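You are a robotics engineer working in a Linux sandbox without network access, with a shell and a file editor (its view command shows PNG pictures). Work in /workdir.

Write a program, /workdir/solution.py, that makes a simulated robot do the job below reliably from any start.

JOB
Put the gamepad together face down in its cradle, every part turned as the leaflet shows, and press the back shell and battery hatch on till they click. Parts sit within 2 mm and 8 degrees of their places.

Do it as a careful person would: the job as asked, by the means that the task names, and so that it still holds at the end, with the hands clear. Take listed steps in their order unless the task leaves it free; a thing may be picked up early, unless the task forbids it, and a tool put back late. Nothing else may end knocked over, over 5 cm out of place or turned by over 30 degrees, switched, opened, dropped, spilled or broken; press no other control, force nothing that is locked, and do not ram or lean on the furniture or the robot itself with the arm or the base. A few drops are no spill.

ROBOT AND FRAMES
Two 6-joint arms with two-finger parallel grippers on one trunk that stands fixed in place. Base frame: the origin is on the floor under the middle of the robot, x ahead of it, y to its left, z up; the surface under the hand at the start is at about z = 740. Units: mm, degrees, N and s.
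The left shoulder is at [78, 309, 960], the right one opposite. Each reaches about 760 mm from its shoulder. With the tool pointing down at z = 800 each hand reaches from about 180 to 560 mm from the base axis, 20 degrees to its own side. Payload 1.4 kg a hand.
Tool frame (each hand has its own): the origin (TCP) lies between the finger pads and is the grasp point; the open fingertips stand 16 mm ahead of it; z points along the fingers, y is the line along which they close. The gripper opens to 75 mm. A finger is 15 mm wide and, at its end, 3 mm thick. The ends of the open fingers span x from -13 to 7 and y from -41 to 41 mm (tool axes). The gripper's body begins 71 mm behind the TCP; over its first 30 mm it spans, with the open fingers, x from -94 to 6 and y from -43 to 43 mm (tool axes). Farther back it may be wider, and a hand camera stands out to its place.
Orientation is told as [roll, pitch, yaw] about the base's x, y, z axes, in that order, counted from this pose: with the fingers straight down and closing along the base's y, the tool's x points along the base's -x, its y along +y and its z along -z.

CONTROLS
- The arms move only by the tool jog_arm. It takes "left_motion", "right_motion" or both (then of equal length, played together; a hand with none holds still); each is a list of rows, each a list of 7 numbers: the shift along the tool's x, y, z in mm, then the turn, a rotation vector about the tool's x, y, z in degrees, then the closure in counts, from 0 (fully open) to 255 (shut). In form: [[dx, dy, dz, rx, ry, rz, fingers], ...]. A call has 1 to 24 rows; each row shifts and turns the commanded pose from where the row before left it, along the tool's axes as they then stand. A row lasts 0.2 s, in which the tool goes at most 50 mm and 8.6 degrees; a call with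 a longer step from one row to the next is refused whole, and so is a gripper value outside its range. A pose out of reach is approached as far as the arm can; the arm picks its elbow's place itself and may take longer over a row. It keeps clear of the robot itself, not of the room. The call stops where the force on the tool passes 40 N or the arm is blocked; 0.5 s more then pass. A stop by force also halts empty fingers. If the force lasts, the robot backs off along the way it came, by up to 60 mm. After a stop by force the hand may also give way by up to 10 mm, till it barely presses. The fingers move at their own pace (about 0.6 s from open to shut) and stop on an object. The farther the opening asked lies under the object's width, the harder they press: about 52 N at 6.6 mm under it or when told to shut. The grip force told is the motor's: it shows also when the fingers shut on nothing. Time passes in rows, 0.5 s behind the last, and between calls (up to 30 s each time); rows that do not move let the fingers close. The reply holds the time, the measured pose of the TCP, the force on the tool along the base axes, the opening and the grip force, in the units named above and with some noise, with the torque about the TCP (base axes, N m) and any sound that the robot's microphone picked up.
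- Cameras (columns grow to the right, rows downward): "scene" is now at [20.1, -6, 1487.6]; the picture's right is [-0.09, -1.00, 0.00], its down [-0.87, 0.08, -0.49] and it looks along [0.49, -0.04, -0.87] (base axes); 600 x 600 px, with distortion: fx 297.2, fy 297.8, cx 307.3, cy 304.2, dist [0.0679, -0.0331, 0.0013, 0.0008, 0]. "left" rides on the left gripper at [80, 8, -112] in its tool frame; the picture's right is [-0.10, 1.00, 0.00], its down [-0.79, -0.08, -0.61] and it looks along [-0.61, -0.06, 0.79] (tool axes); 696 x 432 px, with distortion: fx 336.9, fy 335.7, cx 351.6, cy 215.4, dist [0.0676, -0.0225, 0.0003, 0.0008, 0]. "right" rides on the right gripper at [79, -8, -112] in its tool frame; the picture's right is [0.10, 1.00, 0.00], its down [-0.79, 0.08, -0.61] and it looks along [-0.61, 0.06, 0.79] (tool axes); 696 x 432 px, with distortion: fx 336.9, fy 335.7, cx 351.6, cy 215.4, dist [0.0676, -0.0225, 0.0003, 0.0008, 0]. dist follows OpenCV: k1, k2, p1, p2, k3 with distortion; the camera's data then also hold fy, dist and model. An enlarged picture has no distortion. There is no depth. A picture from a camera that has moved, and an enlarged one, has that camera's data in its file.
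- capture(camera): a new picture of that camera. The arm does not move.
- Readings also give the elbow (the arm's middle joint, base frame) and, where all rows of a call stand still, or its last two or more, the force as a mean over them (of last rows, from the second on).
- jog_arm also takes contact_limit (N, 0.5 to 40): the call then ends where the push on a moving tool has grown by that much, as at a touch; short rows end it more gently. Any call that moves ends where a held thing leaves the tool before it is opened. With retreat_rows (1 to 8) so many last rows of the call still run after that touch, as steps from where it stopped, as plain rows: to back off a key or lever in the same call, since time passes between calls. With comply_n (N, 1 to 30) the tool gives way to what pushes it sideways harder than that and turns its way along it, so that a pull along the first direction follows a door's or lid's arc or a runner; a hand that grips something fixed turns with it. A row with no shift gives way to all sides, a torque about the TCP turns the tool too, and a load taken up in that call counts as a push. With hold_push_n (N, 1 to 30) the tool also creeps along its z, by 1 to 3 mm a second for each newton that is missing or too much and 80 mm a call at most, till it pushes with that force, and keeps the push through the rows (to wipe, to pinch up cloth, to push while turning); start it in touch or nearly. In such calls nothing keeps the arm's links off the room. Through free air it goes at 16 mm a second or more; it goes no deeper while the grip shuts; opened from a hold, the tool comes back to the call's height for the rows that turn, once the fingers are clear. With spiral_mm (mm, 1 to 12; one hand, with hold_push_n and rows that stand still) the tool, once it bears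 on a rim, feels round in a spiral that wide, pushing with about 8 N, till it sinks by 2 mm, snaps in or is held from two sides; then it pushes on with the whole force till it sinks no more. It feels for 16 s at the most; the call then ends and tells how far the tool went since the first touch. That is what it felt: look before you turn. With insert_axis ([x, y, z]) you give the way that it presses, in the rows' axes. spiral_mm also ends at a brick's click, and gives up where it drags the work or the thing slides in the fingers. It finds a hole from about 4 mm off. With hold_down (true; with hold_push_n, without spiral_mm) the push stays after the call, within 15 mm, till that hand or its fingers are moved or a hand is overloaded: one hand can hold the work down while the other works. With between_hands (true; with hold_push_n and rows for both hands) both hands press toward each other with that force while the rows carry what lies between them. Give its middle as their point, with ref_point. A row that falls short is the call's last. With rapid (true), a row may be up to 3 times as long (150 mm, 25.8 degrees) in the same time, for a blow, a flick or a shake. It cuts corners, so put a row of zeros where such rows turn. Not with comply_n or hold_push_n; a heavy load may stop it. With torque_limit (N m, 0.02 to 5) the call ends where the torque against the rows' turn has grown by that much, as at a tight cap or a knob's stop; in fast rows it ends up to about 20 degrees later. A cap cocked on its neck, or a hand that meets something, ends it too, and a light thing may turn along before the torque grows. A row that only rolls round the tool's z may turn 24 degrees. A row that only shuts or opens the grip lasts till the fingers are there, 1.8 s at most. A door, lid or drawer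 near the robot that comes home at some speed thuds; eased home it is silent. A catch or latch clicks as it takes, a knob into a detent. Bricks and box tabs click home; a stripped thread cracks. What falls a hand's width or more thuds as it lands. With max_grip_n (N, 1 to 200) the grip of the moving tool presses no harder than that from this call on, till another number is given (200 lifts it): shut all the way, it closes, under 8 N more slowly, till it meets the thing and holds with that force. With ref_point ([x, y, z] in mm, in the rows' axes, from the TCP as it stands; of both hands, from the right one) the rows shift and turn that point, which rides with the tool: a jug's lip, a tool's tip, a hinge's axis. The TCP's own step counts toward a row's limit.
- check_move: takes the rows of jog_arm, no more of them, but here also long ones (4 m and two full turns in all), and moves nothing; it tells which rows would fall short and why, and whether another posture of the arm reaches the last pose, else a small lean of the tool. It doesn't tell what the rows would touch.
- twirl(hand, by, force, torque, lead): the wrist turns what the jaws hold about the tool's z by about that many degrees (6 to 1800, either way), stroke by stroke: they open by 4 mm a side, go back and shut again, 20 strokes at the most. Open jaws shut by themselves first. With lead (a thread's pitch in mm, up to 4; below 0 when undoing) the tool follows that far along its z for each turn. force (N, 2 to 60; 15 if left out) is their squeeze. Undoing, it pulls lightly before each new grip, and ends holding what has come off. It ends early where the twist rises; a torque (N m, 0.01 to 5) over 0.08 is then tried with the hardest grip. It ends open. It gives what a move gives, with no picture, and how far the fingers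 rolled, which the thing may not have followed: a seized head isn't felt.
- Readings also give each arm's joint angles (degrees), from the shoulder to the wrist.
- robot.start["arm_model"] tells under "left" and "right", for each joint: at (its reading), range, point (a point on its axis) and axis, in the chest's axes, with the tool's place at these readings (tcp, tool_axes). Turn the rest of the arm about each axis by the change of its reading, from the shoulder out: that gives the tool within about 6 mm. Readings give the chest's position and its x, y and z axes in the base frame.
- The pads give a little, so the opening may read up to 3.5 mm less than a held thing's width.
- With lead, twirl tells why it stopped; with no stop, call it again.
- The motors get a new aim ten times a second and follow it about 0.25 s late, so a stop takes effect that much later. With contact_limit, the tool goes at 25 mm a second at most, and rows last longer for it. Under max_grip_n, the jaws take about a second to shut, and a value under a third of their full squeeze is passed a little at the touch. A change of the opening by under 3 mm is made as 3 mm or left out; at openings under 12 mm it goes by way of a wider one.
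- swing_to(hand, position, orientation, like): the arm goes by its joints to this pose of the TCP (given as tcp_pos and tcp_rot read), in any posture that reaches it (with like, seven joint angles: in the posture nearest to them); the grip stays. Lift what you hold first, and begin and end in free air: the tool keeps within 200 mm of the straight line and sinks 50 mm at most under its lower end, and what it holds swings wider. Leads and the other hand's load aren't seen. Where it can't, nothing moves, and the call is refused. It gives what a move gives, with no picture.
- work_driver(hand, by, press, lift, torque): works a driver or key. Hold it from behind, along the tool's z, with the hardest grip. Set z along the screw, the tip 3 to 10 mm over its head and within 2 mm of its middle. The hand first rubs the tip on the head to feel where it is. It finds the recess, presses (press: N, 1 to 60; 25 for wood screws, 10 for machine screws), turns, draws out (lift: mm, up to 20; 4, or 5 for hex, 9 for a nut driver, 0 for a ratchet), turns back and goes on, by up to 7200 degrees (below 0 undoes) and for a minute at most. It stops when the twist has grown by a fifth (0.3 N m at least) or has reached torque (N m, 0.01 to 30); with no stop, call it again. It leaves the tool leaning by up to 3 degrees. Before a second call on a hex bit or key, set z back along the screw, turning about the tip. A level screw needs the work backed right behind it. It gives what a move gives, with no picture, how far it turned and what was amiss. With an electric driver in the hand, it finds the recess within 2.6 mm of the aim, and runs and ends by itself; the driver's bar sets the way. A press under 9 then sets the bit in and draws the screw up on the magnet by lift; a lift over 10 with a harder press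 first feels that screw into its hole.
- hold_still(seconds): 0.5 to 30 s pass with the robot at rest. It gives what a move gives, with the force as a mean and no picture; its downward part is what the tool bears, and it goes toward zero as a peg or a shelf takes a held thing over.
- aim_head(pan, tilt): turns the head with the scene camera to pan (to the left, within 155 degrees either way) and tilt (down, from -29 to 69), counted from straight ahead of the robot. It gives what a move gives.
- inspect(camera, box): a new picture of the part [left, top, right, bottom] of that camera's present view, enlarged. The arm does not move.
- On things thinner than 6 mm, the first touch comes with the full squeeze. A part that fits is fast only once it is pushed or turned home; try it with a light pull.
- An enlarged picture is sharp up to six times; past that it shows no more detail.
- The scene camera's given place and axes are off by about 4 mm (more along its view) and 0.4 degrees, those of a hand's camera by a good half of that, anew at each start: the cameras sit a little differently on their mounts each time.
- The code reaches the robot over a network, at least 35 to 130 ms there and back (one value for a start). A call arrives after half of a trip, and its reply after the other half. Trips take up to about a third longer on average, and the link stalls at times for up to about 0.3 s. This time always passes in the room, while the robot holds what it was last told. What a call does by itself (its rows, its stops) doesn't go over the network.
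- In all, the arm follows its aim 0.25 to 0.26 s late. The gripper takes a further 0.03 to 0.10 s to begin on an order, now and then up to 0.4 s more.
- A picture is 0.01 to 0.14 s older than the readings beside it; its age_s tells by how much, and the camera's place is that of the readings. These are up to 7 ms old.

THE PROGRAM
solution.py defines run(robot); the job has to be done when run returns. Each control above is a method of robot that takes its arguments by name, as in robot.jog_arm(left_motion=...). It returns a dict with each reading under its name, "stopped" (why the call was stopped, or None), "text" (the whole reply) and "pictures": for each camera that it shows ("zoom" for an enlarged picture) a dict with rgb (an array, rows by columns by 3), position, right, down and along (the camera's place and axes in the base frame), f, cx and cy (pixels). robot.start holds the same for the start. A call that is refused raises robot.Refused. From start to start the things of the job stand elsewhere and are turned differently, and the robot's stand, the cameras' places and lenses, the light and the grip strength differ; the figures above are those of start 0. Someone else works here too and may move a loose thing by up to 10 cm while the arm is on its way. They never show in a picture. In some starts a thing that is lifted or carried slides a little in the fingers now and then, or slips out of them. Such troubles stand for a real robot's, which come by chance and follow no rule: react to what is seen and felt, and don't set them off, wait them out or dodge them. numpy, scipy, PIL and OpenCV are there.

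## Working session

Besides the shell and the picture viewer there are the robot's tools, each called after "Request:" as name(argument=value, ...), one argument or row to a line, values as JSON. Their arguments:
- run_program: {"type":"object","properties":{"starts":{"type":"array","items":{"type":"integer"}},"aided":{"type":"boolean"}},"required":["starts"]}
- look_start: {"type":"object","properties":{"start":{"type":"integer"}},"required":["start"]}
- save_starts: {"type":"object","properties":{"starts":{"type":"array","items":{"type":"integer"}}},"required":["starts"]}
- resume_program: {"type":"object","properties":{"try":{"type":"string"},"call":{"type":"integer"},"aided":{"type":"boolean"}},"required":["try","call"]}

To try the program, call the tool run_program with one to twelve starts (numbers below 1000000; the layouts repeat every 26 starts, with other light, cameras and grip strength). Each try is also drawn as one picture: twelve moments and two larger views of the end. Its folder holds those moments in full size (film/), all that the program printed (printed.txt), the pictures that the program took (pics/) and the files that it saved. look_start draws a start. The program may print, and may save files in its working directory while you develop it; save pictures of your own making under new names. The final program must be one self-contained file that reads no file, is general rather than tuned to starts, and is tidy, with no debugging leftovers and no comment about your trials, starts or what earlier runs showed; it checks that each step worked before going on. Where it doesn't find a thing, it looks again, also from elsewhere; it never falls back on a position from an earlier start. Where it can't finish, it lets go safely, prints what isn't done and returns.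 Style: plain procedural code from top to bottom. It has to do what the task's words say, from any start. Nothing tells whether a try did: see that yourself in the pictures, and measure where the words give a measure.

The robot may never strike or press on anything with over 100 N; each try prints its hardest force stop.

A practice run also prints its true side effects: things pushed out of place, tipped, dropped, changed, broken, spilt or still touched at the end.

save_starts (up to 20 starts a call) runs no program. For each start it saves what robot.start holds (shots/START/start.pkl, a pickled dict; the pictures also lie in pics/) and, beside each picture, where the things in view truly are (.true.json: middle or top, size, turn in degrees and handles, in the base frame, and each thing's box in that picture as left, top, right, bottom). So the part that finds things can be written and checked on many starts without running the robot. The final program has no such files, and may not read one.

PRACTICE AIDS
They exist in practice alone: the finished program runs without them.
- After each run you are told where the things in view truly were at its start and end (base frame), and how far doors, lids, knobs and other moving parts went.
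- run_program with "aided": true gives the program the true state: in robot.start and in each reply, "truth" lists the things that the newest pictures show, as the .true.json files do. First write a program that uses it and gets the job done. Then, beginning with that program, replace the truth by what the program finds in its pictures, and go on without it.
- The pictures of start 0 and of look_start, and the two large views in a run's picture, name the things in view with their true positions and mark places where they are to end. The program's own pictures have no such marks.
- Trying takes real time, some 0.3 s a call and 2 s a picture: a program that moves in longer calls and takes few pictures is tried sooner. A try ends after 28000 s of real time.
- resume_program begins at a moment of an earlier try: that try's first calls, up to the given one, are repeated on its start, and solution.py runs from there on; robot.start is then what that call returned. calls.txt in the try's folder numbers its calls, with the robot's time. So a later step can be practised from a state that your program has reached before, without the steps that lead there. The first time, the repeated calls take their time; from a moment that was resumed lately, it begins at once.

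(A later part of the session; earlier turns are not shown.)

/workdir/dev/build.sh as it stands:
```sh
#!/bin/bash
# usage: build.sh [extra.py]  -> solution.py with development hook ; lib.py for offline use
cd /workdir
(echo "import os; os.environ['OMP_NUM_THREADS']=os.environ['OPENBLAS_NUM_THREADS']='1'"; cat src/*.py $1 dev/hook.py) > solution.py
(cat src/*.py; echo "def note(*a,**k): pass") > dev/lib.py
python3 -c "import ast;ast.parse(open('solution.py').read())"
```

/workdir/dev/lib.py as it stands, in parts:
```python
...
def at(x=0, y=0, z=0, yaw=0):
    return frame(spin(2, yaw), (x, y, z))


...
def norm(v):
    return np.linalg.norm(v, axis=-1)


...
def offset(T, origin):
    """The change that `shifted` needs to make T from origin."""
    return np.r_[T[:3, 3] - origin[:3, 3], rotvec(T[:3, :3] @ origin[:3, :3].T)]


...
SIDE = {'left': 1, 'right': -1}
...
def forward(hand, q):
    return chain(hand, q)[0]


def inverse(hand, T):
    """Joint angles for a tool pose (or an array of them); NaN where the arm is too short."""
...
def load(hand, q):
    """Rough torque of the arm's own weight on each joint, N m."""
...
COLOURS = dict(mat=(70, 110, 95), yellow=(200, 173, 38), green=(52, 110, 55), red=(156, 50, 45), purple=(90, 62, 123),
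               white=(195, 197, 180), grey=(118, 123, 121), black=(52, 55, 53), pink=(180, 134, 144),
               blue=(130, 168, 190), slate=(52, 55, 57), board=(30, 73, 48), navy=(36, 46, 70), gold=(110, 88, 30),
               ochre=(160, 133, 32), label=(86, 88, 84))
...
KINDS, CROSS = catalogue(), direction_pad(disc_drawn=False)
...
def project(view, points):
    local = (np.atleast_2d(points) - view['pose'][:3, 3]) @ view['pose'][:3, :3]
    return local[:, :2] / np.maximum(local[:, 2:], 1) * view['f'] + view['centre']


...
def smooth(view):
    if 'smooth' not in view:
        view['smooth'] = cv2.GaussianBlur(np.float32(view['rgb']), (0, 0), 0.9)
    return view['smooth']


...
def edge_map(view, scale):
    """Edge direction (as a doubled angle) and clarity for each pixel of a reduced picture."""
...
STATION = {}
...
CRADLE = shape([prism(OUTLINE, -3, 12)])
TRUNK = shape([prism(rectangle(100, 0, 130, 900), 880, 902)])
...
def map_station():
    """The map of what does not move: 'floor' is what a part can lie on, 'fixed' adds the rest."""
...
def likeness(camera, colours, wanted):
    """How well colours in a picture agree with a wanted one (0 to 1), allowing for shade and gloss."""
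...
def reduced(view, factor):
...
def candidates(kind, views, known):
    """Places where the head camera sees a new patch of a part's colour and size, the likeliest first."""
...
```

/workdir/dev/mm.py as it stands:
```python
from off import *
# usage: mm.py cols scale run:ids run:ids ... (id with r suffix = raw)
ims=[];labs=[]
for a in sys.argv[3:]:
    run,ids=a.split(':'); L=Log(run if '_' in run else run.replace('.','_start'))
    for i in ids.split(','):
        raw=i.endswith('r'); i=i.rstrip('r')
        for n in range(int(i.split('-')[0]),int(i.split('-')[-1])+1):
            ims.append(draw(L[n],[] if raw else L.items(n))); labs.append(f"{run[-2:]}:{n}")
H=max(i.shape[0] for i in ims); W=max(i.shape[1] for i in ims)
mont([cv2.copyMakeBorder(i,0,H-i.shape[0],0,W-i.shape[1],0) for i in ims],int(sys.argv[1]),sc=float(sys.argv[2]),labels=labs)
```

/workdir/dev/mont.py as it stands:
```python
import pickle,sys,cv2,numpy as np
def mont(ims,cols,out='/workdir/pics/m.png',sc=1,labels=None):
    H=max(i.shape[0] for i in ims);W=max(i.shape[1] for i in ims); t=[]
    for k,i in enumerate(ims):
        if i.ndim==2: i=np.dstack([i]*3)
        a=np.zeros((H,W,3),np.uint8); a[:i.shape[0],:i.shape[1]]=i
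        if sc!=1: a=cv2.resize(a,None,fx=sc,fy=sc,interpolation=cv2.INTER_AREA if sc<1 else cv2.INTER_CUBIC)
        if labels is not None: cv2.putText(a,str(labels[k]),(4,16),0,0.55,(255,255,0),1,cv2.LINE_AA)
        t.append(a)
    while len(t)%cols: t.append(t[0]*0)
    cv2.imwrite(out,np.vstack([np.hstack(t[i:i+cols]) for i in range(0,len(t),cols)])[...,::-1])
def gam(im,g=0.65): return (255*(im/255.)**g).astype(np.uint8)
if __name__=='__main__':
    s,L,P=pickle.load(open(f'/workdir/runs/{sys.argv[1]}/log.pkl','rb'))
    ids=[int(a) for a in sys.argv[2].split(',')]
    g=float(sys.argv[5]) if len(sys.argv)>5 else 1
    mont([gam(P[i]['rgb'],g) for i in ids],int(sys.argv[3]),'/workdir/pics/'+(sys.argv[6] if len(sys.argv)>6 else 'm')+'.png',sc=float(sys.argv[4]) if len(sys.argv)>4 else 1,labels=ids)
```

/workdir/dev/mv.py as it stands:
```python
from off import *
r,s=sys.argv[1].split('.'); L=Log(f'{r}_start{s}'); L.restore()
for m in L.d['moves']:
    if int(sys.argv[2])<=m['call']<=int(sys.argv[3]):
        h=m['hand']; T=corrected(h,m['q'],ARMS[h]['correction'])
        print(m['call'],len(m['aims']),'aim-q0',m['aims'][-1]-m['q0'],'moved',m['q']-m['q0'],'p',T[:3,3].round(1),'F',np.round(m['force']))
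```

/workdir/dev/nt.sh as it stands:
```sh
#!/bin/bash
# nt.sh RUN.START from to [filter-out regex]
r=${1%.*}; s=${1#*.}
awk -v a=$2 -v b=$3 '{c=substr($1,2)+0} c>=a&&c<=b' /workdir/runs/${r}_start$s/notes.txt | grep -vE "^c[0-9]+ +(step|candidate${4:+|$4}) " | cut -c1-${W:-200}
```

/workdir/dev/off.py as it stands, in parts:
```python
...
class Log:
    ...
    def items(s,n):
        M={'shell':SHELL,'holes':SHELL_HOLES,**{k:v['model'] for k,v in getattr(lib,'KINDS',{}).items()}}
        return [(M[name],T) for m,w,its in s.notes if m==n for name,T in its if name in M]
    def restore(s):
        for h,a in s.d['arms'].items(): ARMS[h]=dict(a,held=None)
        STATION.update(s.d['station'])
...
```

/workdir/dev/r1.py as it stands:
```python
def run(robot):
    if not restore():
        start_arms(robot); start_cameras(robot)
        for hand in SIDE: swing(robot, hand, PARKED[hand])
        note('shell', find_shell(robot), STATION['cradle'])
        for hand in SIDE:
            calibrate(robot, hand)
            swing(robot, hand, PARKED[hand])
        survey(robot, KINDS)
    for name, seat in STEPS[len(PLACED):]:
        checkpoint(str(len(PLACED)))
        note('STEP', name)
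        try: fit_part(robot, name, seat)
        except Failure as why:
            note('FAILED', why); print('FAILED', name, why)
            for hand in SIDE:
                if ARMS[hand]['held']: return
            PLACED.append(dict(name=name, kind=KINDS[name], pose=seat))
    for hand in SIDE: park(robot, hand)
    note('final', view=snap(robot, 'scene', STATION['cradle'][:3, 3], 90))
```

View /workdir/pics/m.png

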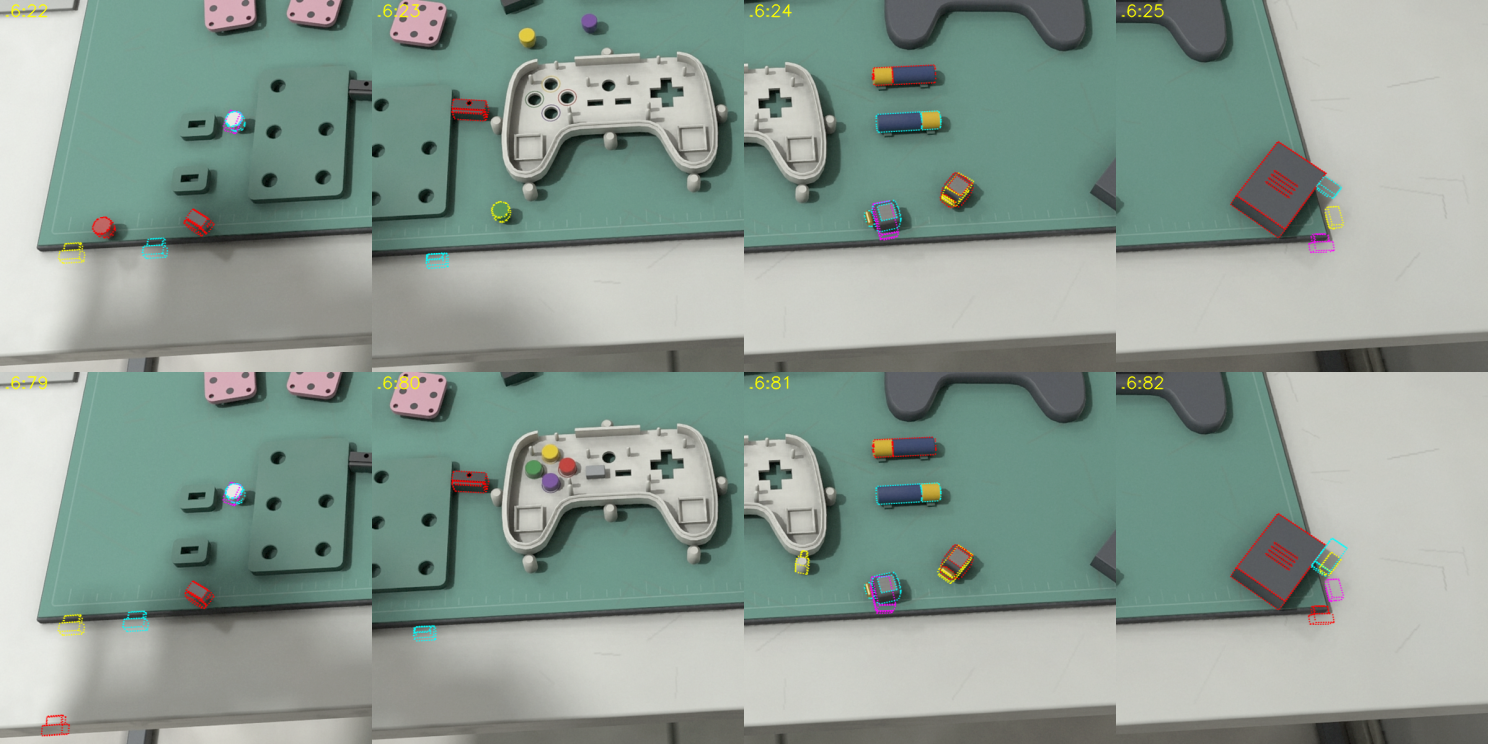

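```bash
cd /workdir/dev; grep -E "candidate (shoulder|motor|direc)" ../runs/027_start6/notes.txt | head -24 | cut -c1-170; cat ts.py; python3 - <<'E'
import re,glob,collections,numpy as np
sc=collections.defaultdict(list)
for d in sorted(glob.glob('/workdir/runs/027_start*')):
    for l in open(d+'/notes.txt'):
        m=re.match(r'c\d+ examine (.*?) #(\d+) score=([\d.]+)',l)
        if m: sc[m.group(1)].append(float(m.group(3)))
for k,v in sc.items(): print(k,len(v),np.round(sorted(v)[:14],2),np.median(v))
E
```

```text
c58 candidate direction pad #26 score=0.66 T=[566.19 303.87 757.05 -0.07 0.25 58.62] colour=0.82
c58 candidate shoulder button #24 score=0.40 T=[339.2 -160.96 760.94 -19.11 98.21 62.34] colour=0.70
c58 candidate shoulder button #23 score=0.61 T=[415.77 127.88 756.63 1.05 0.5 173.07] colour=0.84
c58 candidate shoulder button #24 score=0.35 T=[319.15 -104.59 756.25 -74.47 67.68 75.79] colour=0.62
c58 candidate shoulder button #22 score=0.37 T=[309.97 244.35 764.13 22.14 95.35 115.27] colour=0.85
c58 candidate shoulder button #27 score=0.63 T=[519.18 92.93 756.72 -0.97 -0.29 21.56] colour=0.74
c58 candidate motor #24 score=0.69 T=[340.6 -161.64 758.05 -0.44 -0.18 -43.03] colour=0.87
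c58 candidate motor #24 score=0.56 T=[322.27 -105.59 758.02 -0.33 0.05 -80.54] colour=0.84
c242 candidate direction pad #83 score=0.66 T=[566.18 303.88 757.06 -0.12 0.31 58.55] colour=0.83
c242 candidate shoulder button #81 score=0.39 T=[338.82 -159.75 756.33 -35.96 86.66 38.07] colour=0.63
c242 candidate shoulder button #80 score=0.61 T=[415.8 127.84 756.56 0.59 0.29 173.26] colour=0.83
c242 candidate shoulder button #81 score=0.36 T=[316.49 -102 758.75 -59.01 71.49 84.44] colour=0.61
c242 candidate shoulder button #79 score=0.37 T=[310 244.26 764.15 21.13 95.54 116.08] colour=0.85
c242 candidate shoulder button #82 score=0.26 T=[344.91 -340.19 755.87 -35.96 84.63 35.48] colour=0.52
c242 candidate shoulder button #84 score=0.64 T=[519.21 92.92 756.68 -0.81 -0.28 21.6] colour=0.74
c242 candidate motor #81 score=0.69 T=[340.59 -161.65 758.05 -0.5 -0.15 -42.71] colour=0.87
c242 candidate motor #81 score=0.56 T=[322.27 -105.57 758.02 -0.34 0.09 -80.74] colour=0.84
from off import *
import lib
SH=[(0,0),(-100,0),(-100,100),(0,0),(0,-50),(-100,100),(-50,50),(0,0),(-100,150),(0,150),(50,50),(0,0),(-50,100)]
def mosaic(V,point):
    """virtual 6x picture about a point, from the tiles"""
    v=dict(V[0]); v={k:x for k,x in v.items() if k in('camera','pose','f','size','centre','blockers')}
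    c=project(v,point)[0]; v['centre']=v['centre']-(c-300).round(); im=np.zeros((600,600,3),np.uint8)
    for t in V:
        d=v['centre']-t['centre']*v['f']/t['f']; k=v['f']/t['f']; A=np.float32([[k,0,d[0]],[0,k,d[1]]])
        m=cv2.warpAffine(np.ones((600,600),np.uint8),A,(600,600),flags=cv2.INTER_NEAREST); m=cv2.erode(m,np.ones((3,3)))>0
        im[m]=cv2.warpAffine(t['rgb'],A,(600,600),flags=cv2.INTER_CUBIC)[m]
    v['rgb']=im; return v
def one(s,verbose=False):
    L=Log(f'014_start{s}'); L.restore(); STATION['shell']=STATION['cradle']; balance(L[0]); map_station(); V=[L[i] for i in range(2,10)]; it=iter(V); LOOSE.clear()
    lib.snap=lambda r,c,p,m=0: next(it) if m==0 else mosaic(V,p); lib.park=lambda *a:0; C=[]
    lib.note=lambda *w,**k: C.append((w[1],k['score'],k['T'],k['colour'],k['view']))
    t=time.time(); survey(None,list(KINDS)); t=time.time()-t
    return L,V,C,list(LOOSE),t
def crop(view,M,T,r=None):
    c=project(view,T[:3,3])[0]; r=int(M['radius']*pixels_per_mm(view,T[:3,3])*1.5)+4; k=120/(2*r)
    v=dict(view,f=view['f']*k,centre=(view['centre']-c)*k+60,size=np.array([120,120]))
    v['rgb']=cv2.warpAffine(view['rgb'],np.float32([[k,0,60-c[0]*k],[0,k,60-c[1]*k]]),(120,120),flags=cv2.INTER_CUBIC)
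    return draw(v,[(M,T)],0.7)
def job(s):
    L,V,C,parts,t=one(s); truth={}; pickle.dump([(p['name'],p['pose'],p['score']) for p in parts],open(f'/tmp/survey{s}.pkl','wb'))
    for c,ts in L.d['truth']:
        for x in ts: truth[x['name'],tuple(x['centre'])]=x
    off=STATION['cradle'][:3,3]-[473.5+SH[s][0],-30+SH[s][1],760]; out=[]; bad=[]; cols={}
    for p in parts:
        pos=p['pose'][:3,3]-off; x=min(truth.values(),key=lambda x:norm(pos-x['centre'])); d=norm(pos-x['centre']); tilt=np.degrees(np.arccos(p['pose'][2,2].clip(-1,1)))
        v=[c[4] for c in C if c[2] is p['pose']][0]
        flag=(d>9 or (p['name'].split()[-1] not in x['name']) or (abs(tilt-x['tilt'])>12 and p['name']!='cell' and not (p['name'][:5]=='shoul' and tilt>168))) and p['name'] not in('back shell','hatch') and not (p['name']=='cell' and d>30 and abs(p['pose'][2,1])<0.3)
        if flag or p['score']<0.45: out.append(f"{p['name']} sc{p['score']:.2f} d{d:.0f} t{tilt:.0f}/{x['tilt']}"); im=crop(v,p['kind']['model'],p['pose']); cv2.putText(im,f"{s} {p['name'][:6]}",(2,10),0,0.4,(255,255,0)); bad.append(im)
        k=p['kind']; T=p['pose']; up=(k['normals']@T[2,:3]>0.6); up[up]=in_sight(k['model'],T,v,k['skin'][up],())
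        for n,c in COLOURS.items():
            m=up&(k['tints']==c).all(1)
            if m.sum()>2 and not flag: cols.setdefault(n,[]).append(np.median(sample(smooth(v),project(v,carry(T,k['skin'][m])))[:,0]*STATION['gain','scene'],0))
    rej=[f'{c[0][:6]}{c[1]:.2f}' for c in C if not any(c[2] is p['pose'] for p in parts) and c[1]>0.38]
    return f'{s}: n={len(parts)} cands={len(C)} {t:.0f}s | '+'; '.join(out)+' | rej '+' '.join(rej),bad,cols
if __name__=='__main__':
    from multiprocessing import Pool
    R=Pool(2).map(job,[int(a) for a in sys.argv[1].split(',')] if len(sys.argv)>1 else [0,2,3,4,5,6,7,8,9,10,11,12])
    for r in R: print(r[0])
    if '-c' in sys.argv:
        for n in COLOURS:
            a=np.array(sum((r[2].get(n,[]) for r in R),[]))
            if len(a): d=np.log(a+12); print(n,np.median(a,0).round(),(d-d.mean(1)[:,None]).std(0),d.mean(1).std().round(2),end='; ')
    B=sum((r[1] for r in R),[])
    if B: mont(B[:66],11)
yellow button 12 [0.39 0.47 0.52 0.52 0.57 0.57 0.69 0.7  0.73 0.76 0.78 0.86] 0.6299999999999999
green button 14 [0.37 0.43 0.48 0.53 0.57 0.59 0.6  0.63 0.65 0.66 0.67 0.67 0.68 0.79] 0.615
red button 12 [0.43 0.5  0.59 0.61 0.62 0.63 0.65 0.65 0.68 0.7  0.73 0.77] 0.64
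purple button 14 [0.43 0.45 0.48 0.5  0.52 0.54 0.54 0.57 0.57 0.6  0.62 0.63 0.64 0.71] 0.5549999999999999
menu button 126 [0.06 0.09 0.19 0.24 0.26 0.29 0.32 0.32 0.33 0.34 0.35 0.35 0.36 0.36] 0.545
white button 12 [0.5  0.6  0.61 0.62 0.63 0.67 0.68 0.75 0.76 0.79 0.87 0.89] 0.675
direction pad 28 [0.45 0.5  0.52 0.55 0.55 0.56 0.56 0.56 0.56 0.57 0.59 0.6  0.62 0.63] 0.635
shoulder button 29 [0.49 0.53 0.61 0.62 0.62 0.62 0.64 0.65 0.65 0.65 0.66 0.67 0.67 0.67] 0.68
large pad 24 [0.55 0.59 0.67 0.69 0.72 0.73 0.74 0.74 0.78 0.78 0.79 0.8  0.8  0.81] 0.8
small pad 24 [0.55 0.56 0.57 0.59 0.59 0.6  0.6  0.6  0.6  0.66 0.67 0.73 0.74 0.76] 0.735
motor 32 [0.25 0.3  0.31 0.35 0.35 0.36 0.37 0.37 0.38 0.38 0.4  0.4  0.4  0.42] 0.42
circuit board 7 [0.46 0.47 0.58 0.59 0.61 0.63 0.64] 0.59
back shell 46 [0.   0.02 0.12 0.14 0.2  0.21 0.21 0.25 0.26 0.34 0.42 0.44 0.45 0.47] 0.545
cell 80 [0.06 0.08 0.15 0.18 0.19 0.23 0.35 0.36 0.36 0.37 0.37 0.37 0.38 0.38] 0.67
hatch 42 [0.   0.09 0.15 0.15 0.17 0.19 0.2  0.22 0.27 0.28 0.28 0.34 0.36 0.38] 0.555
```

```bash
cd /workdir/dev; ./build.sh dev/r1.py; cat > t1.py <<'E'
from off import *
L=Log('027_start6'); L.restore(); STATION['shell']=STATION['cradle']; map_station()
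V=[L[i] for i in range(22,30)]
kind=KINDS['menu button']; view=V[0]; radius=kind['model']['radius']
small = reduced(view, 2); scale = small['f'] / 850
like = likeness('scene', smooth(small), COLOURS[kind['colour']])
inner, outer = (cv2.GaussianBlur(like, (0, 0), k * radius * scale) for k in (0.35, 1.1))
edges = edge_map(small, 1)
edges = cv2.GaussianBlur(np.dstack([edges, norm(edges)]), (0, 0), 0.6 * radius * scale)
e=np.minimum((edges[..., 2] - norm(edges[..., :2])) * radius / 1.5, 1)
response = (inner - 0.5 * outer) * e
p=project(small,[316,249,757])[0].astype(int); print(p,radius,scale,smooth(small)[p[1]-2:p[1]+3,p[0]]*STATION['gain','scene'],like[p[1],p[0]],inner[p[1],p[0]],outer[p[1],p[0]],e[p[1],p[0]],response[p[1],p[0]])
g=lambda a:np.dstack([np.uint8(np.clip(a,0,1)*255)]*3)
mont([small['rgb'],g(like),g(e),g(response*5)],4,sc=1.25)
print([ (p.round()) for p in candidates(kind,V,[(TRUNK,at()),(CRADLE,STATION['cradle'])])[:30]])
E
python3 t1.py
```

```text
[157 176] 10.555450815163372 0.9999411764705883 [[70.11 72.8  71.22]
 [70.02 72.62 71.19]
 [70.12 72.52 70.72]
 [70.08 72.36 70.13]
 [69.51 71.7  69.57]] 0.69226694 0.5266553 0.14403994 1.0 0.454635351896286
[array([ 325., -106.,  760.]), array([556., -51., 760.]), array([549., 146., 760.]), array([ 343., -162.,  760.]), array([289., 281., 760.]), array([289., 323., 760.]), array([394., 228., 760.]), array([566., 310., 760.]), array([284., 153., 760.]), array([ 331., -341.,  760.]), array([ 306., -334.,  760.]), array([ 294., -325.,  760.]), array([343., -43., 760.]), array([228., 325., 760.]), array([315., 247., 760.]), array([342.,  80., 760.]), array([242., 307., 760.]), array([293., 353., 760.]), array([ 645., -122.,  760.]), array([572., -15., 760.]), array([ 679., -117.,  760.]), array([679., -91., 760.]),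 array([404., -71., 760.]), array([402., 108., 760.]), array([638., 159., 760.]), array([ 596., -329.,  760.]), array([ 223., -340.,  760.]), array([230.,  80., 760.]), array([ 546., -230.,  760.]), array([230.,  52., 760.])]
```

View /workdir/pics/m.png

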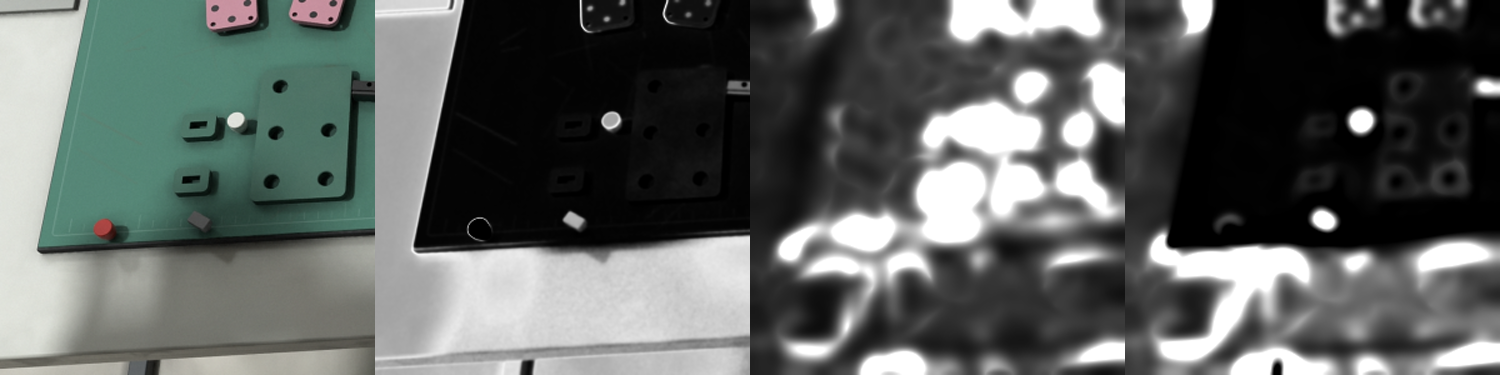

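```bash
cd /workdir/dev; ./nt.sh 027.3 535 600 'sink|base|flat' | cut -c1-200 | head -34; ./nt.sh 027.9 790 812 'sink|base' | cut -c1-190
```

```text
c535 before closing #136 off=[0.53 0.26 -1 0.23 -0.05 -0.01] gap=42.20
c536 closed 29.60 31.00 force=13.00
c538 held #137 score=0.45 off=[1.68 0.03 0.36 -0.4 0.84 0.11] free=0.45 slid=[1.71 0.03 0.34 -0.68 0.86 -0.2]
c538   cross #137 supports=[0.31 0.29 0.31 0.23 0.2 0.22 0.24 0.27 0.28 0.32 0.32 0.41 0.83 0.39 0.31] turn=30.97
c538 insert direction pad cost=3.22 lift=0.25 q=[-45.1 69.03 42.81 49.61 75.62 -40.52]
c540 held #138 score=0.56 off=[1.8 0.03 0.22 -0.35 0.96 0.05] free=0.56 slid=[1.96 0.05 -0.04 -0.63 1.15 -0.03]
c540   cross #138 supports=[0.27 0.29 0.34 0.31 0.43 0.44 0.54 0.84 0.48 0.47 0.38 0.38 0.39 0.32 0.26] turn=0.14
c540 observed [-0.38 -2.59 16.71 0.1 -0.06 -0.11]
c542 held #139 score=0.53 off=[1.73 0.01 0.3 -0.39 0.85 0.17] free=0.53 slid=[1.84 0.02 0.14 -0.59 0.97 0.33]
c542   cross #139 supports=[0.24 0.28 0.33 0.33 0.37 0.39 0.54 0.8 0.51 0.41 0.36 0.31 0.29 0.21 0.25] turn=-0.08
c542 observed [-2.15 1.88 8.21 0.67 0.41 -0.41]
c548 held #140 score=0.52 off=[1.68 0.01 0.33 -0.31 0.82 0.19] free=0.51 slid=[1.8 0.02 0.17 -0.58 0.95 0.02]
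c548   cross #140 supports=[0.21 0.2 0.29 0.34 0.36 0.32 0.46 0.75 0.5 0.31 0.32 0.34 0.31 0.23 0.22] turn=-0.09
c548 observed [0.11 -0.04 5.53 0.06 0 -0.71]
c554 dipped [-0.78 0.49 2.73 -0.11 0.1 0.64]
c556 held #141 score=0.49 off=[1.72 0.01 0.29 -0.31 0.85 0.08] free=0.49 slid=[1.7 0.02 0.32 -0.24 0.84 0.83]
c556   cross #141 supports=[0.24 0.23 0.26 0.23 0.27 0.26 0.23 0.31 0.24 0.32 0.28 0.24 0.31 0.24 0.2] turn=11.29
c556 observed [0.52 -0.11 -0.57 -0.33 0.16 12.01]
c560 SEAT direction pad #142 score=0.48 off=[2.61 -0.27 0.07 -0.05 -0.87 -0.19] free=0.54 free_off=[2.15 -0.27 0.57 0.14 -1.32 -6.61]
c560 NOT SEATED
c564 examine direction pad #143 score=0.75 off=[-4.26 -1.5 6.48 0.04 1.11 4.09] T=[469.06 -70.07 766.05 -0.04 -0.28 88.07] up=[0 -0 1]
c564 plan direction pad right True cost=3.78 pick=2.08 lift=2.10 width=31.00 q=[27.47 47.48 85.07 33.37 96.73 32.49] lean=[-20.2 0.15]
c567 examine direction pad #144 score=0.56 off=[-2.9 0.79 0.03 0.17 -0.02 -10.17] T=[466.16 -69.28 766.08 0.05 -0.41 77.9] up=[0.01 -0 1]
c567 plan direction pad right True cost=3.38 pick=1.68 lift=2.10 width=31.00 q=[28.04 47.72 84.43 35.74 99.66 43.01] lean=[-20.2 0.32]
c573 before closing #145 off=[-0.09 -0.42 -0.31 -0.03 0.1 -0.14] gap=42.80
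c574 closed 0.00 31.00 force=7.80
c577 TROUBLE the fingers did not close on the direction pad
c582 examine direction pad #146 score=0.71 off=[2.73 0.22 0.01 -0.66 0.33 -1.8] T=[468.89 -69.06 766.08 -0.29 0.32 76.09] up=[-0.01 -0 1]
c582 plan direction pad right True cost=3.80 pick=2.10 lift=2.10 width=31.00 q=[28.13 48.94 82.04 37.92 100.56 44.77] lean=[-20.03 -0.4]
c585 examine direction pad #147 score=0.56 off=[-2.22 1.95 0 0.72 -0.32 -5.48] T=[466.66 -67.1 766.08 0.12 -0.41 70.61] up=[0.01 -0 1]
c585 plan direction pad right True cost=3.29 pick=1.60 lift=2.10 width=31.00 q=[28.45 48.74 82.36 38.62 101.52 50.69] lean=[-20.12 0.38]
c592 before closing #148 off=[-1.33 -0.64 -1.43 -0.16 0.38 -0.03] gap=41.80
c593 closed 0.00 31.00 force=45.00
c596 TROUBLE the fingers did not close on the direction pad
c790 examine small pad #202 score=0.60 off=[-1.19 0.68 -0.5 0.19 0.23 0.01] T=[471.05 117.56 767.88 173.48 1.31 35.53] up=[0.39 0.05 -0.92]
c790 TROUBLE no grasp reaches the small pad
c794 examine small pad #203 score=0.60 off=[1.84 -0.81 0.35 -0.03 -0.49 0.05] T=[472.89 116.74 768.24 173.31 1.38 36.27] up=[0.4 0.05 -0.91]
c794 TROUBLE no grasp reaches the small pad
c796 FAILED the small pad could not be fitted
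c796 STEP motor
c799   flat score=0.46 free=0.42 tilt=[0.07 0.32 -0] dz=-0.41
c799 examine motor #204 score=0.42 off=[-15.03 -6.04 9.96 0.58 0.07 90.73] T=[658.56 -65.82 759.67 -80.52 61.26 80.5] up=[-1 -0 -0]
c799 plan motor right False cost=21.96 pick=5.99 lift=0.00 width=16.00 q=[22.89 68.44 54.17 14.59 95.04 8.5] lean=[-41.88 -0.01]
c802   flat score=0.32 free=0.38 tilt=[0.96 -2.43 0] dz=1.63
c802 examine motor #205 score=0.38 off=[-4.6 -0.42 0 -0.9 2.45 2.25] T=[653.95 -66.25 759.67 -81.37 62.31 83.86] up=[-1 0.05 -0]
c802 plan motor right False cost=21.57 pick=5.61 lift=0.00 width=16.00 q=[22.66 69.65 50.37 19.66 93.34 6.66] lean=[-39.27 -0.17]
c809 before closing #206 off=[0.68 0.37 0.82 0.03 0.12 0.04] gap=28.30
c810 closed 0.00 16.00 force=27.60
```

```bash
cd /workdir/dev; python3 mm.py 4 0.55 027.3:142,143,144,145 027.9:204,205,206,204r;  grep -h "motor" ../shots/9/pics/*scene*.true.json | head -0; python3 - <<'E'
import json,glob
for f in glob.glob('/workdir/shots/9/pics/*scene*.true.json'):
    d=json.load(open(f))
    for t in (d if isinstance(d,list) else d.get('things',d)):
        if t['tilt'] or 'motor' in t['name']: print(str(t)[:200])
E
```

```text
{'name': 'rumble motor', 'centre': [674.0, -56.0, 752.0], 'size': [18.0, 25.0, 16.0], 'yaw': -74.0, 'tilt': 90, 'foot_top_z': [740.0, 765.0], 'box': [367, 253, 374, 261]}
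{'name': 'menu button', 'centre': [498.0, 249.0, 757.0], 'size': [15.0, 9.0, 13.0], 'yaw': 4.0, 'tilt': 18, 'foot_top_z': [749.0, 765.0]}
{'name': 'rumble motor', 'centre': [400.0, -204.0, 758.0], 'size': [18.0, 25.0, 16.0], 'yaw': 62.0, 'tilt': 0, 'foot_top_z': [750.0, 766.0], 'box': [413, 338, 421, 350]}
```

View /workdir/pics/m.png

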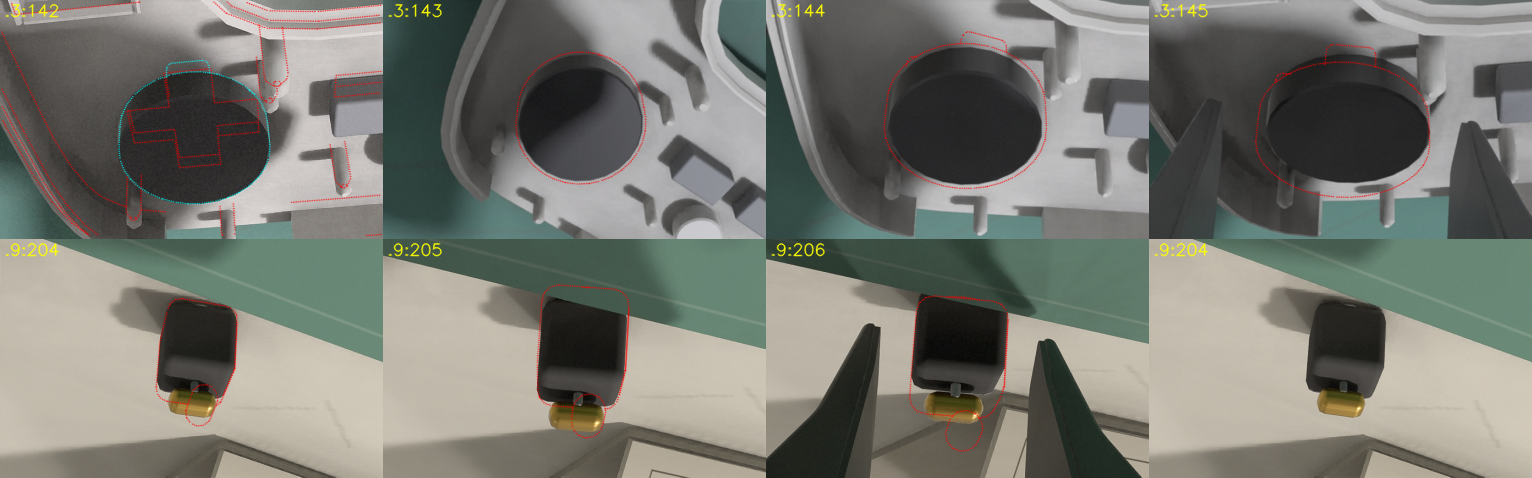

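```bash
cd /workdir/dev; grep -nE "menu|TROUBLE|FAILED|SEAT" ../runs/027_start9/notes.txt | grep -v candidate | sed -n 5,16p | cut -c1-190; ./nt.sh 027.3 750 830 'sink|flat' | cut -c1-170 | head -48
```

```text
257:c194 STEP menu button
259:c196 examine menu button #69 score=0.58 off=[-0.76 -4.29 -1.66 89.43 -3.29 -5.6] T=[494.67 241.36 754.48 65.34 -71.7 65.35] up=[1 0 0]
260:c196 TROUBLE no grasp reaches the menu button
262:c201 examine menu button #70 score=0.59 off=[1.29 -0.26 -0 -0 -0 -0.02] T=[495.96 241.11 754.47 65.32 -71.71 65.34] up=[1 0 0]
263:c201 plan menu button left False cost=18.61 pick=10.32 lift=3.20 width=15.00 q=[-17.85 54.94 77.62 56.4 52.03 -106.41] lean=[-39.98 0]
264:c205 examine menu button #71 score=0.26 off=[-2.05 -4.64 -0.05 -8.63 -0.36 -2.43] T=[493.92 236.46 754.43 56.96 -66.96 67.97] up=[0.99 -0.02 0.15]
265:c205 TROUBLE the menu button is not where it was
267:c211 examine menu button #72 score=0.60 off=[-0.52 0.01 0 0.01 0 0.18] T=[495.44 241.12 754.48 65.46 -71.63 65.47] up=[1 0 0]
268:c211 plan menu button left False cost=18.64 pick=10.35 lift=3.20 width=15.00 q=[-17.87 54.94 77.63 56.55 52.06 -106.65] lean=[-39.99 0]
270:c215 examine menu button #73 score=0.41 off=[-1.05 1.64 0.01 0.01 0.02 1.1] T=[494.39 242.76 754.48 66.3 -71.14 66.27] up=[1 0 -0]
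271:c215 TROUBLE no grasp reaches the menu button
273:c221 examine menu button #74 score=0.59 off=[0.31 -1.34 -0.01 -0.02 -0.02 -1.38] T=[494.7 241.42 754.48 65.25 -71.75 65.27] up=[1 0 0]
c758 before closing #172 off=[1.06 0.8 0.84 0.42 -0.27 0.33] gap=23.50
c759 closed 11.60 11.80 force=23.30
c761 held #173 score=0.48 off=[0.14 -0.02 -0.18 0.11 0.09 0.25] free=0.19 slid=[-2.07 -4.14 -1.56 0.91 -10.4 0.95]
c761 insert shoulder button cost=4.72 lift=0.51 q=[25.68 60.32 66.04 36.24 51.54 -53.04]
c763 base #174 support=0.64 off=[0.3 1.4 0.17 0.26 0.02 0.24] total=[0.3 1.4 0.17 0.26 0.02 0.24]
c763 held #174 score=0.63 off=[0.06 -0.07 -0.07 0.27 -0.05 0.06] free=0.63 slid=[0.35 0.01 -0.53 0.17 0.07 -0.59]
c763 observed [2.35 -2.19 21.49 -0.57 -0.6 -0.57]
c765 base #175 support=0.64 off=[-0.4 -0.35 -0.04 -0.07 0.03 0.24] total=[-0.1 1.05 -0.04 -0.07 0.03 0.47]
c765 held #175 score=0.61 off=[0.06 -0.05 -0.08 0.23 -0.05 -0.04] free=0.46 slid=[2.2 0.12 3.35 0.24 17.67 -0.99]
c765 observed [3.03 3.09 15.81 0.64 -0.77 0.05]
c770 base #176 support=0.67 off=[0.5 0.47 0.16 0.16 0.03 -0.01] total=[0.4 1.53 0.16 0.16 0.03 0.47]
c770 held #176 score=0.61 off=[0.06 -0.08 -0.06 0.28 -0.02 0.08] free=0.60 slid=[0.25 0.07 -0.38 -0.21 0.04 -0.76]
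c770 observed [2.31 1.24 15.1 -0.04 -1.25 0.92]
c775 dipped [-0.89 -0.4 7.9 -0.46 0.37 -0.79]
c777 base #177 support=0.69 off=[-0.1 -0.29 -0 0.03 0.04 0.01] total=[0.3 1.23 -0 0.03 0.04 0.48]
c777 held #177 score=0.62 off=[0.02 -0.14 -0.06 -0.02 0.1 -0.22] free=0.61 slid=[0.25 -0.15 -0.39 0.01 0.18 -0.33]
c777 observed [0.34 0.45 1.29 -0.39 0.35 -0.47]
c781 base #178 support=0.60 off=[0.13 1.6 0.19 0.22 0 -0.01] total=[0.43 2.83 0.19 0.22 0 0.47]
c781 SEAT shoulder button #178 score=0.69 off=[0.54 0.42 0.03 0.19 -0.22 -0.8] free=0.72 free_off=[0.59 -0.44 0.49 0.1 -0.74 -0.6]
c781 STEP shoulder button
c784 examine shoulder button #179 score=0.67 off=[0.79 0 -0.22 0.81 0.42 0.76] T=[602.88 102.58 756.47 0.03 0 -159.87] up=[-0 0 1]
c784 plan shoulder button left False cost=14.64 pick=4.23 lift=0.00 width=11.80 q=[-17.74 69.12 46.61 42.2 112.41 49.65] lean=[-30 0.02]
c787 examine shoulder button #180 score=0.65 off=[0.62 1.1 0.01 0.02 0.05 -0.32] T=[603.5 103.69 756.48 -0.04 0.05 -160.19] up=[0 -0 1]
c787 plan shoulder button left False cost=14.09 pick=3.68 lift=0.00 width=11.80 q=[-17.6 69.48 45.84 42.85 112.55 50.13] lean=[-29.96 -0.02]
c802 before closing #181 off=[3.57 -0.43 -0.25 0.05 3.02 -0.37] gap=23.50
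c803 closed 11.60 11.80 force=21.80
c804 STOPPED stopped in row 4 (left hand): the force on the tool passed its limit at 40 N (the readings are from after the stop); the commanded pose is now the measured o
c804 TROUBLE the arm was stopped
c805 TEXT ['stops so far: 1, the hardest at 40 N']
c806 TEXT ['stops so far: 1, the hardest at 40 N']
c807 TEXT ['stops so far: 1, the hardest at 40 N']
c807 put down cost=10.32 pose=[386.98 2.73 756.48 -2.44 5.89 -134.89] lift=1.41
c808 TEXT ['stops so far: 1, the hardest at 40 N']
c809 held #182 score=0.49 off=[-0.55 0.13 -0.1 0.2 1.33 0.03] free=0.45 slid=[0.26 -0.02 2.14 0.27 15.62 0.16]
c810 TEXT ['stops so far: 1, the hardest at 40 N']
c811 TEXT ['stops so far: 1, the hardest at 40 N']
c812 TEXT ['stops so far: 1, the hardest at 40 N']
c813 TEXT ['stops so far: 1, the hardest at 40 N']
c814 TEXT ['stops so far: 1, the hardest at 40 N']
c815 TEXT ['stops so far: 1, the hardest at 40 N']
c816 TEXT ['stops so far: 1, the hardest at 40 N']
c817 examine shoulder button #183 score=0.73 off=[4.23 -3.88 -4.16 -0.46 1.21 -0.26] T=[410.75 -17.16 756.48 -0.01 0 -135.26] up=[0 -0 1]
c817 plan shoulder button right True cost=4.36 pick=1.23 lift=0.00 width=11.80 q=[45.55 53.21 80.35 50.08 96.92 -84.69] lean=[10 0.01]
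c818 TEXT ['stops so far: 1, the hardest at 40 N']
c819 TEXT ['stops so far: 1, the hardest at 40 N']
c820 TEXT ['stops so far: 1, the hardest at 40 N']
c821 TEXT ['stops so far: 1, the hardest at 40 N']
c822 TEXT ['stops so far: 1, the hardest at 40 N']
```

```bash
cd /workdir/dev; python3 mm.py 4 0.55 027.9:69,71,73 027.3:181; python3 mv.py 027.3 786 805 | cut -c1-170
```

```text
786 1 aim-q0 [ 0.37  0.46  1.14 -0.93  1.25  0.48] moved [ 0.01 -0.01  0.03 -0.02  0.    0.01] p [602.7 110.2 793. ] F [ 1. -1.  2.]
788 1 aim-q0 [ 0.36  0.62  0.79 -0.67  1.24  0.47] moved [ 0.07  0.57 -1.08  0.22  0.15  0.24] p [605.2 109.7 793.2] F [ 1. -1.  1.]
789 7 aim-q0 [-0.78  1.52  3.47 -3.    1.46  0.69] moved [ 0.    0.46  3.19 -2.37  0.5   0.16] p [599.3 110.3 777. ] F [-7.  2.  1.]
790 4 aim-q0 [-0.25 -0.36  0.15 -1.27  1.26  0.12] moved [ 0.   -0.08 -2.13 -0.08  0.32  0.06] p [609.  106.2 789.2] F [-8.  2.  1.]
791 4 aim-q0 [ 0.04 -0.36  0.15  1.85  0.13  0.12] moved [ 0.   -0.19 -0.61  1.68  0.    0.  ] p [605.7 107.2 792.7] F [-10.   2.  -0.]
792 9 aim-q0 [-0.79  2.06  3.76 -4.45 -1.01 -0.65] moved [-0.02  1.66  2.45 -3.4  -0.58 -0.28] p [603.4 109.5 766.6] F [-13.   5.   2.]
793 4 aim-q0 [-0.26 -0.4   0.18  0.89  1.42 -0.04] moved [ 0.    0.02 -1.85  1.71  0.42  0.  ] p [604.8 107.8 774.8] F [-13.   4.   1.]
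794 4 aim-q0 [-0.09 -0.4   0.18 -0.16  1.16  0.02] moved [ 0.    0.07 -2.8   1.1   0.27  0.  ] p [612.3 104.5 788.1] F [-9.  2.  1.]
795 11 aim-q0 [ 0.1   3.03  0.18 -0.16  0.13  0.11] moved [ 0.11  2.03 -2.    0.54  0.41  0.01] p [613.  104.3 778.8] F [ 6. -2.  5.]
796 4 aim-q0 [ 0.14 -0.4   0.18  2.57  0.13  0.12] moved [ 0.04 -0.93 -0.57  2.28  0.16  0.  ] p [609.3 105.4 788.8] F [-12.   3.   2.]
797 4 aim-q0 [ 0.14 -0.4   0.18  0.91  0.13  1.31] moved [ 0.02  0.16 -0.58  0.84  0.    0.58] p [608.5 106.1 789.6] F [-6.  1.  0.]
798 12 aim-q0 [ 0.14  3.31  0.18 -0.16  0.1   0.12] moved [ 0.03  3.25 -1.71  0.36  0.04  0.  ] p [605.  107.5 767. ] F [-12.   2.   2.]
799 4 aim-q0 [ 0.14 -0.4   0.18  1.31  0.13  0.12] moved [ 0.    0.1  -2.65  2.35  0.    0.  ] p [606.7 106.9 778. ] F [-1.  0.  1.]
800 4 aim-q0 [ 0.13 -0.4   0.18  0.81  0.11  0.11] moved [ 0.02  0.19 -2.95  2.18  0.    0.02] p [609.6 106.1 789.7] F [-12.   2.   1.]
801 12 aim-q0 [ 0.14  3.34  0.18 -0.16  0.08  0.12] moved [ 0.    3.77 -3.05  1.28  0.    0.  ] p [605.7 107.5 768.1] F [ 5. -1.  2.]
803 1 aim-q0 [ 0.14 -0.12  2.57 -1.04  0.08  0.12] moved [ 0.08  0.79 -1.52  0.52  0.    0.13] p [607.5 107.8 767.8] F [ 4. -0.  4.]
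804 6 aim-q0 [ 0.14  2.33 -7.56  6.58  0.06  0.12] moved [0.03 0.13 0.64 0.92 0.28 0.2 ] p [600.9 109.4 763. ] F [-4.  0.  0.]
805 4 aim-q0 [0.2  0.   0.   0.   0.08 0.08] moved [ 0.02 -0.17 -0.67 -1.32  0.09  0.  ] p [609.3 106.7 768.9] F [ 9. -3.  0.]
```

View /workdir/pics/m.png

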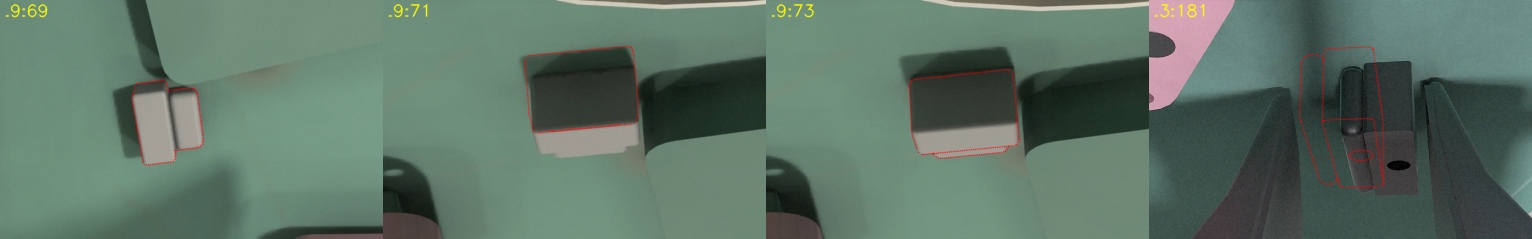

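```bash
cd /workdir/dev; cat > drift.py <<'E'
from off import *
r,s=sys.argv[1].split('.'); L=Log(f'{r}_start{s}'); L.restore()
for h in SIDE:
    rows=[]
    for m in L.d['moves']:
        if m['hand']!=h or len(m['aims'])<6: continue
        a=inverse(h,m['aim']); way=np.sign(m['q']-m['q0'])
        if np.isnan(a).any(): continue
        fr=np.array([0.3,0.42,0.6,0.4,0.62,0.5])+[0,0.09,0,0.15,0,0]*abs(load(h,m['q']))
        last=np.sign(m['aims'][-1]-m['aims'][-5]); 
        res=m['motors']-(a-last*fr)
        e=offset(forward(h,a+res),forward(h,a)); rows.append(np.r_[m['call'],e,res,a[2]])
    rows=np.array(rows)
    print(h)
    for k in range(0,len(rows),max(len(rows)//14,1)):
        b=rows[k:k+max(len(rows)//14,1)]; print(int(b[0,0]),'cart',np.median(b[:,1:7],0).round(1),'joint',np.median(b[:,7:13],0).round(1),'J3',np.median(b[:,13]).round())
E
python3 drift.py 027.3; grep -n "STOPPED" ../runs/027_start3/notes.txt | cut -c1-80 | head
```

```text
left
1 cart [-0.4  0.5 -1.5  0.1  0.3  0. ] joint [ 0.   0.2 -0.   0.2  0.  -0.1] J3 78.0
77 cart [-1.6  0.5 -1.8  0.   0.3  0. ] joint [ 0.   0.1  0.3 -0.1  0.  -0. ] J3 66.0
134 cart [-1.   0.9 -2.7  0.2  0.4  0.1] joint [ 0.   0.3 -0.   0.2 -0.  -0. ] J3 57.0
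207 cart [-0.9  0.6 -1.2  0.2  0.3  0. ] joint [ 0.   0.1 -0.1  0.3 -0.   0. ] J3 63.0
249 cart [-0.9  0.9 -2.3  0.3  0.3  0. ] joint [ 0.   0.3 -0.1  0.2 -0.  -0. ] J3 78.0
294 cart [-0.3  0.5 -1.5 -0.1  0.2  0.1] joint [ 0.1 -0.1  0.1  0.1  0.1  0. ] J3 89.0
334 cart [ 0.2 -0.7 -0.2 -0.2  0.  -0. ] joint [ 0.  -0.1 -0.   0.1  0.1  0. ] J3 89.0
376 cart [-0.4 -0.6 -1.2 -0.1  0.1 -0.1] joint [-0.1 -0.1 -0.   0.1  0.1 -0. ] J3 90.0
422 cart [-1.   1.2 -1.4  0.2  0.3  0.1] joint [0.  0.1 0.1 0.2 0.  0. ] J3 91.0
492 cart [-1.5  0.1 -2.3  0.1  0.4  0. ] joint [ 0.   0.2 -0.   0.1  0.  -0. ] J3 89.0
539 cart [ 1.1  0.5 -4.2  0.1  0.3  0.1] joint [ 0.1  0.6 -0.5  0.3 -0.1 -0.1] J3 40.0
811 cart [ 4.  -0.8  3.8 -0.5 -1.4  0.1] joint [ 0.1 -0.7  0.5 -1.2 -0.2  0. ] J3 66.0
1047 cart [ 4.1 -1.4  2.1 -0.5 -1.4  0.1] joint [ 0.1 -0.5  0.4 -1.3 -0.1  0. ] J3 73.0
1102 cart [ 4.1 -0.4  3.9 -0.3 -1.3  0.1] joint [ 0.  -0.7  0.8 -1.5 -0.1 -0. ] J3 69.0
1178 cart [ 4.9 -1.1  5.3 -0.5 -1.5 -0.1] joint [ 0.  -1.   0.9 -1.7 -0.   0. ] J3 41.0
right
2 cart [-1.7 -0.7 -2.1 -0.2  0.3  0. ] joint [0.1 0.1 0.1 0.2 0.  0.1] J3 91.0
45 cart [-0.9 -0.6 -2.2 -0.2  0.4  0.1] joint [-0.   0.4 -0.1  0.3 -0.  -0.1] J3 83.0
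579 cart [-1.1 -0.2 -2.2 -0.1  0.4 -0. ] joint [ 0.   0.2  0.1  0.  -0.1  0. ] J3 78.0
602 cart [-1.5  0.3 -2.2 -0.2  0.4  0.1] joint [ 0.1  0.3 -0.   0.3 -0.   0.1] J3 78.0
628 cart [-1.6 -0.7 -2.  -0.1  0.4 -0. ] joint [ 0.   0.2  0.2  0.  -0.1  0. ] J3 80.0
656 cart [-1.3 -0.5 -3.  -0.2  0.4 -0. ] joint [-0.   0.3  0.2 -0.1 -0.1  0. ] J3 79.0
679 cart [-0.9 -0.4 -2.6 -0.2  0.5 -0. ] joint [ 0.   0.4 -0.   0.1 -0.1  0. ] J3 81.0
704 cart [-1.3  0.2 -1.5 -0.1  0.4  0.1] joint [ 0.   0.3 -0.2  0.3 -0.1 -0. ] J3 84.0
735 cart [-1.8 -1.  -3.  -0.2  0.4 -0. ] joint [ 0.   0.2  0.2 -0.1 -0.1 -0. ] J3 57.0
764 cart [-1.8 -0.1 -1.7 -0.2  0.4  0.1] joint [ 0.1  0.2 -0.   0.2 -0.1 -0. ] J3 72.0
831 cart [0.3 1.5 1.9 0.  0.1 0.2] joint [ 0.1 -0.1 -0.7  0.9  0.  -0.1] J3 71.0
859 cart [1.2 3.2 0.7 0.2 0.2 0.3] joint [ 0.1  0.6 -1.3  1.2 -0.3 -0.1] J3 71.0
890 cart [-1.   1.5  3.5  0.   0.6  0.3] joint [ 0.1  0.  -0.9  1.  -0.1 -0.2] J3 70.0
911 cart [ 2.4  4.  10.2  1.  -0.1  0.2] joint [ 0.1 -0.5 -1.3  1.2 -0.9 -0.1] J3 72.0
933 cart [0.8 1.3 2.4 0.  0.4 0.3] joint [ 0.1  0.5 -1.2  0.9 -0.1 -0.1] J3 72.0
725:c733 STOPPED stopped in row 1 (right hand): the held thing left the tool; th
797:c804 STOPPED stopped in row 4 (left hand): the force on the tool passed its 
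```

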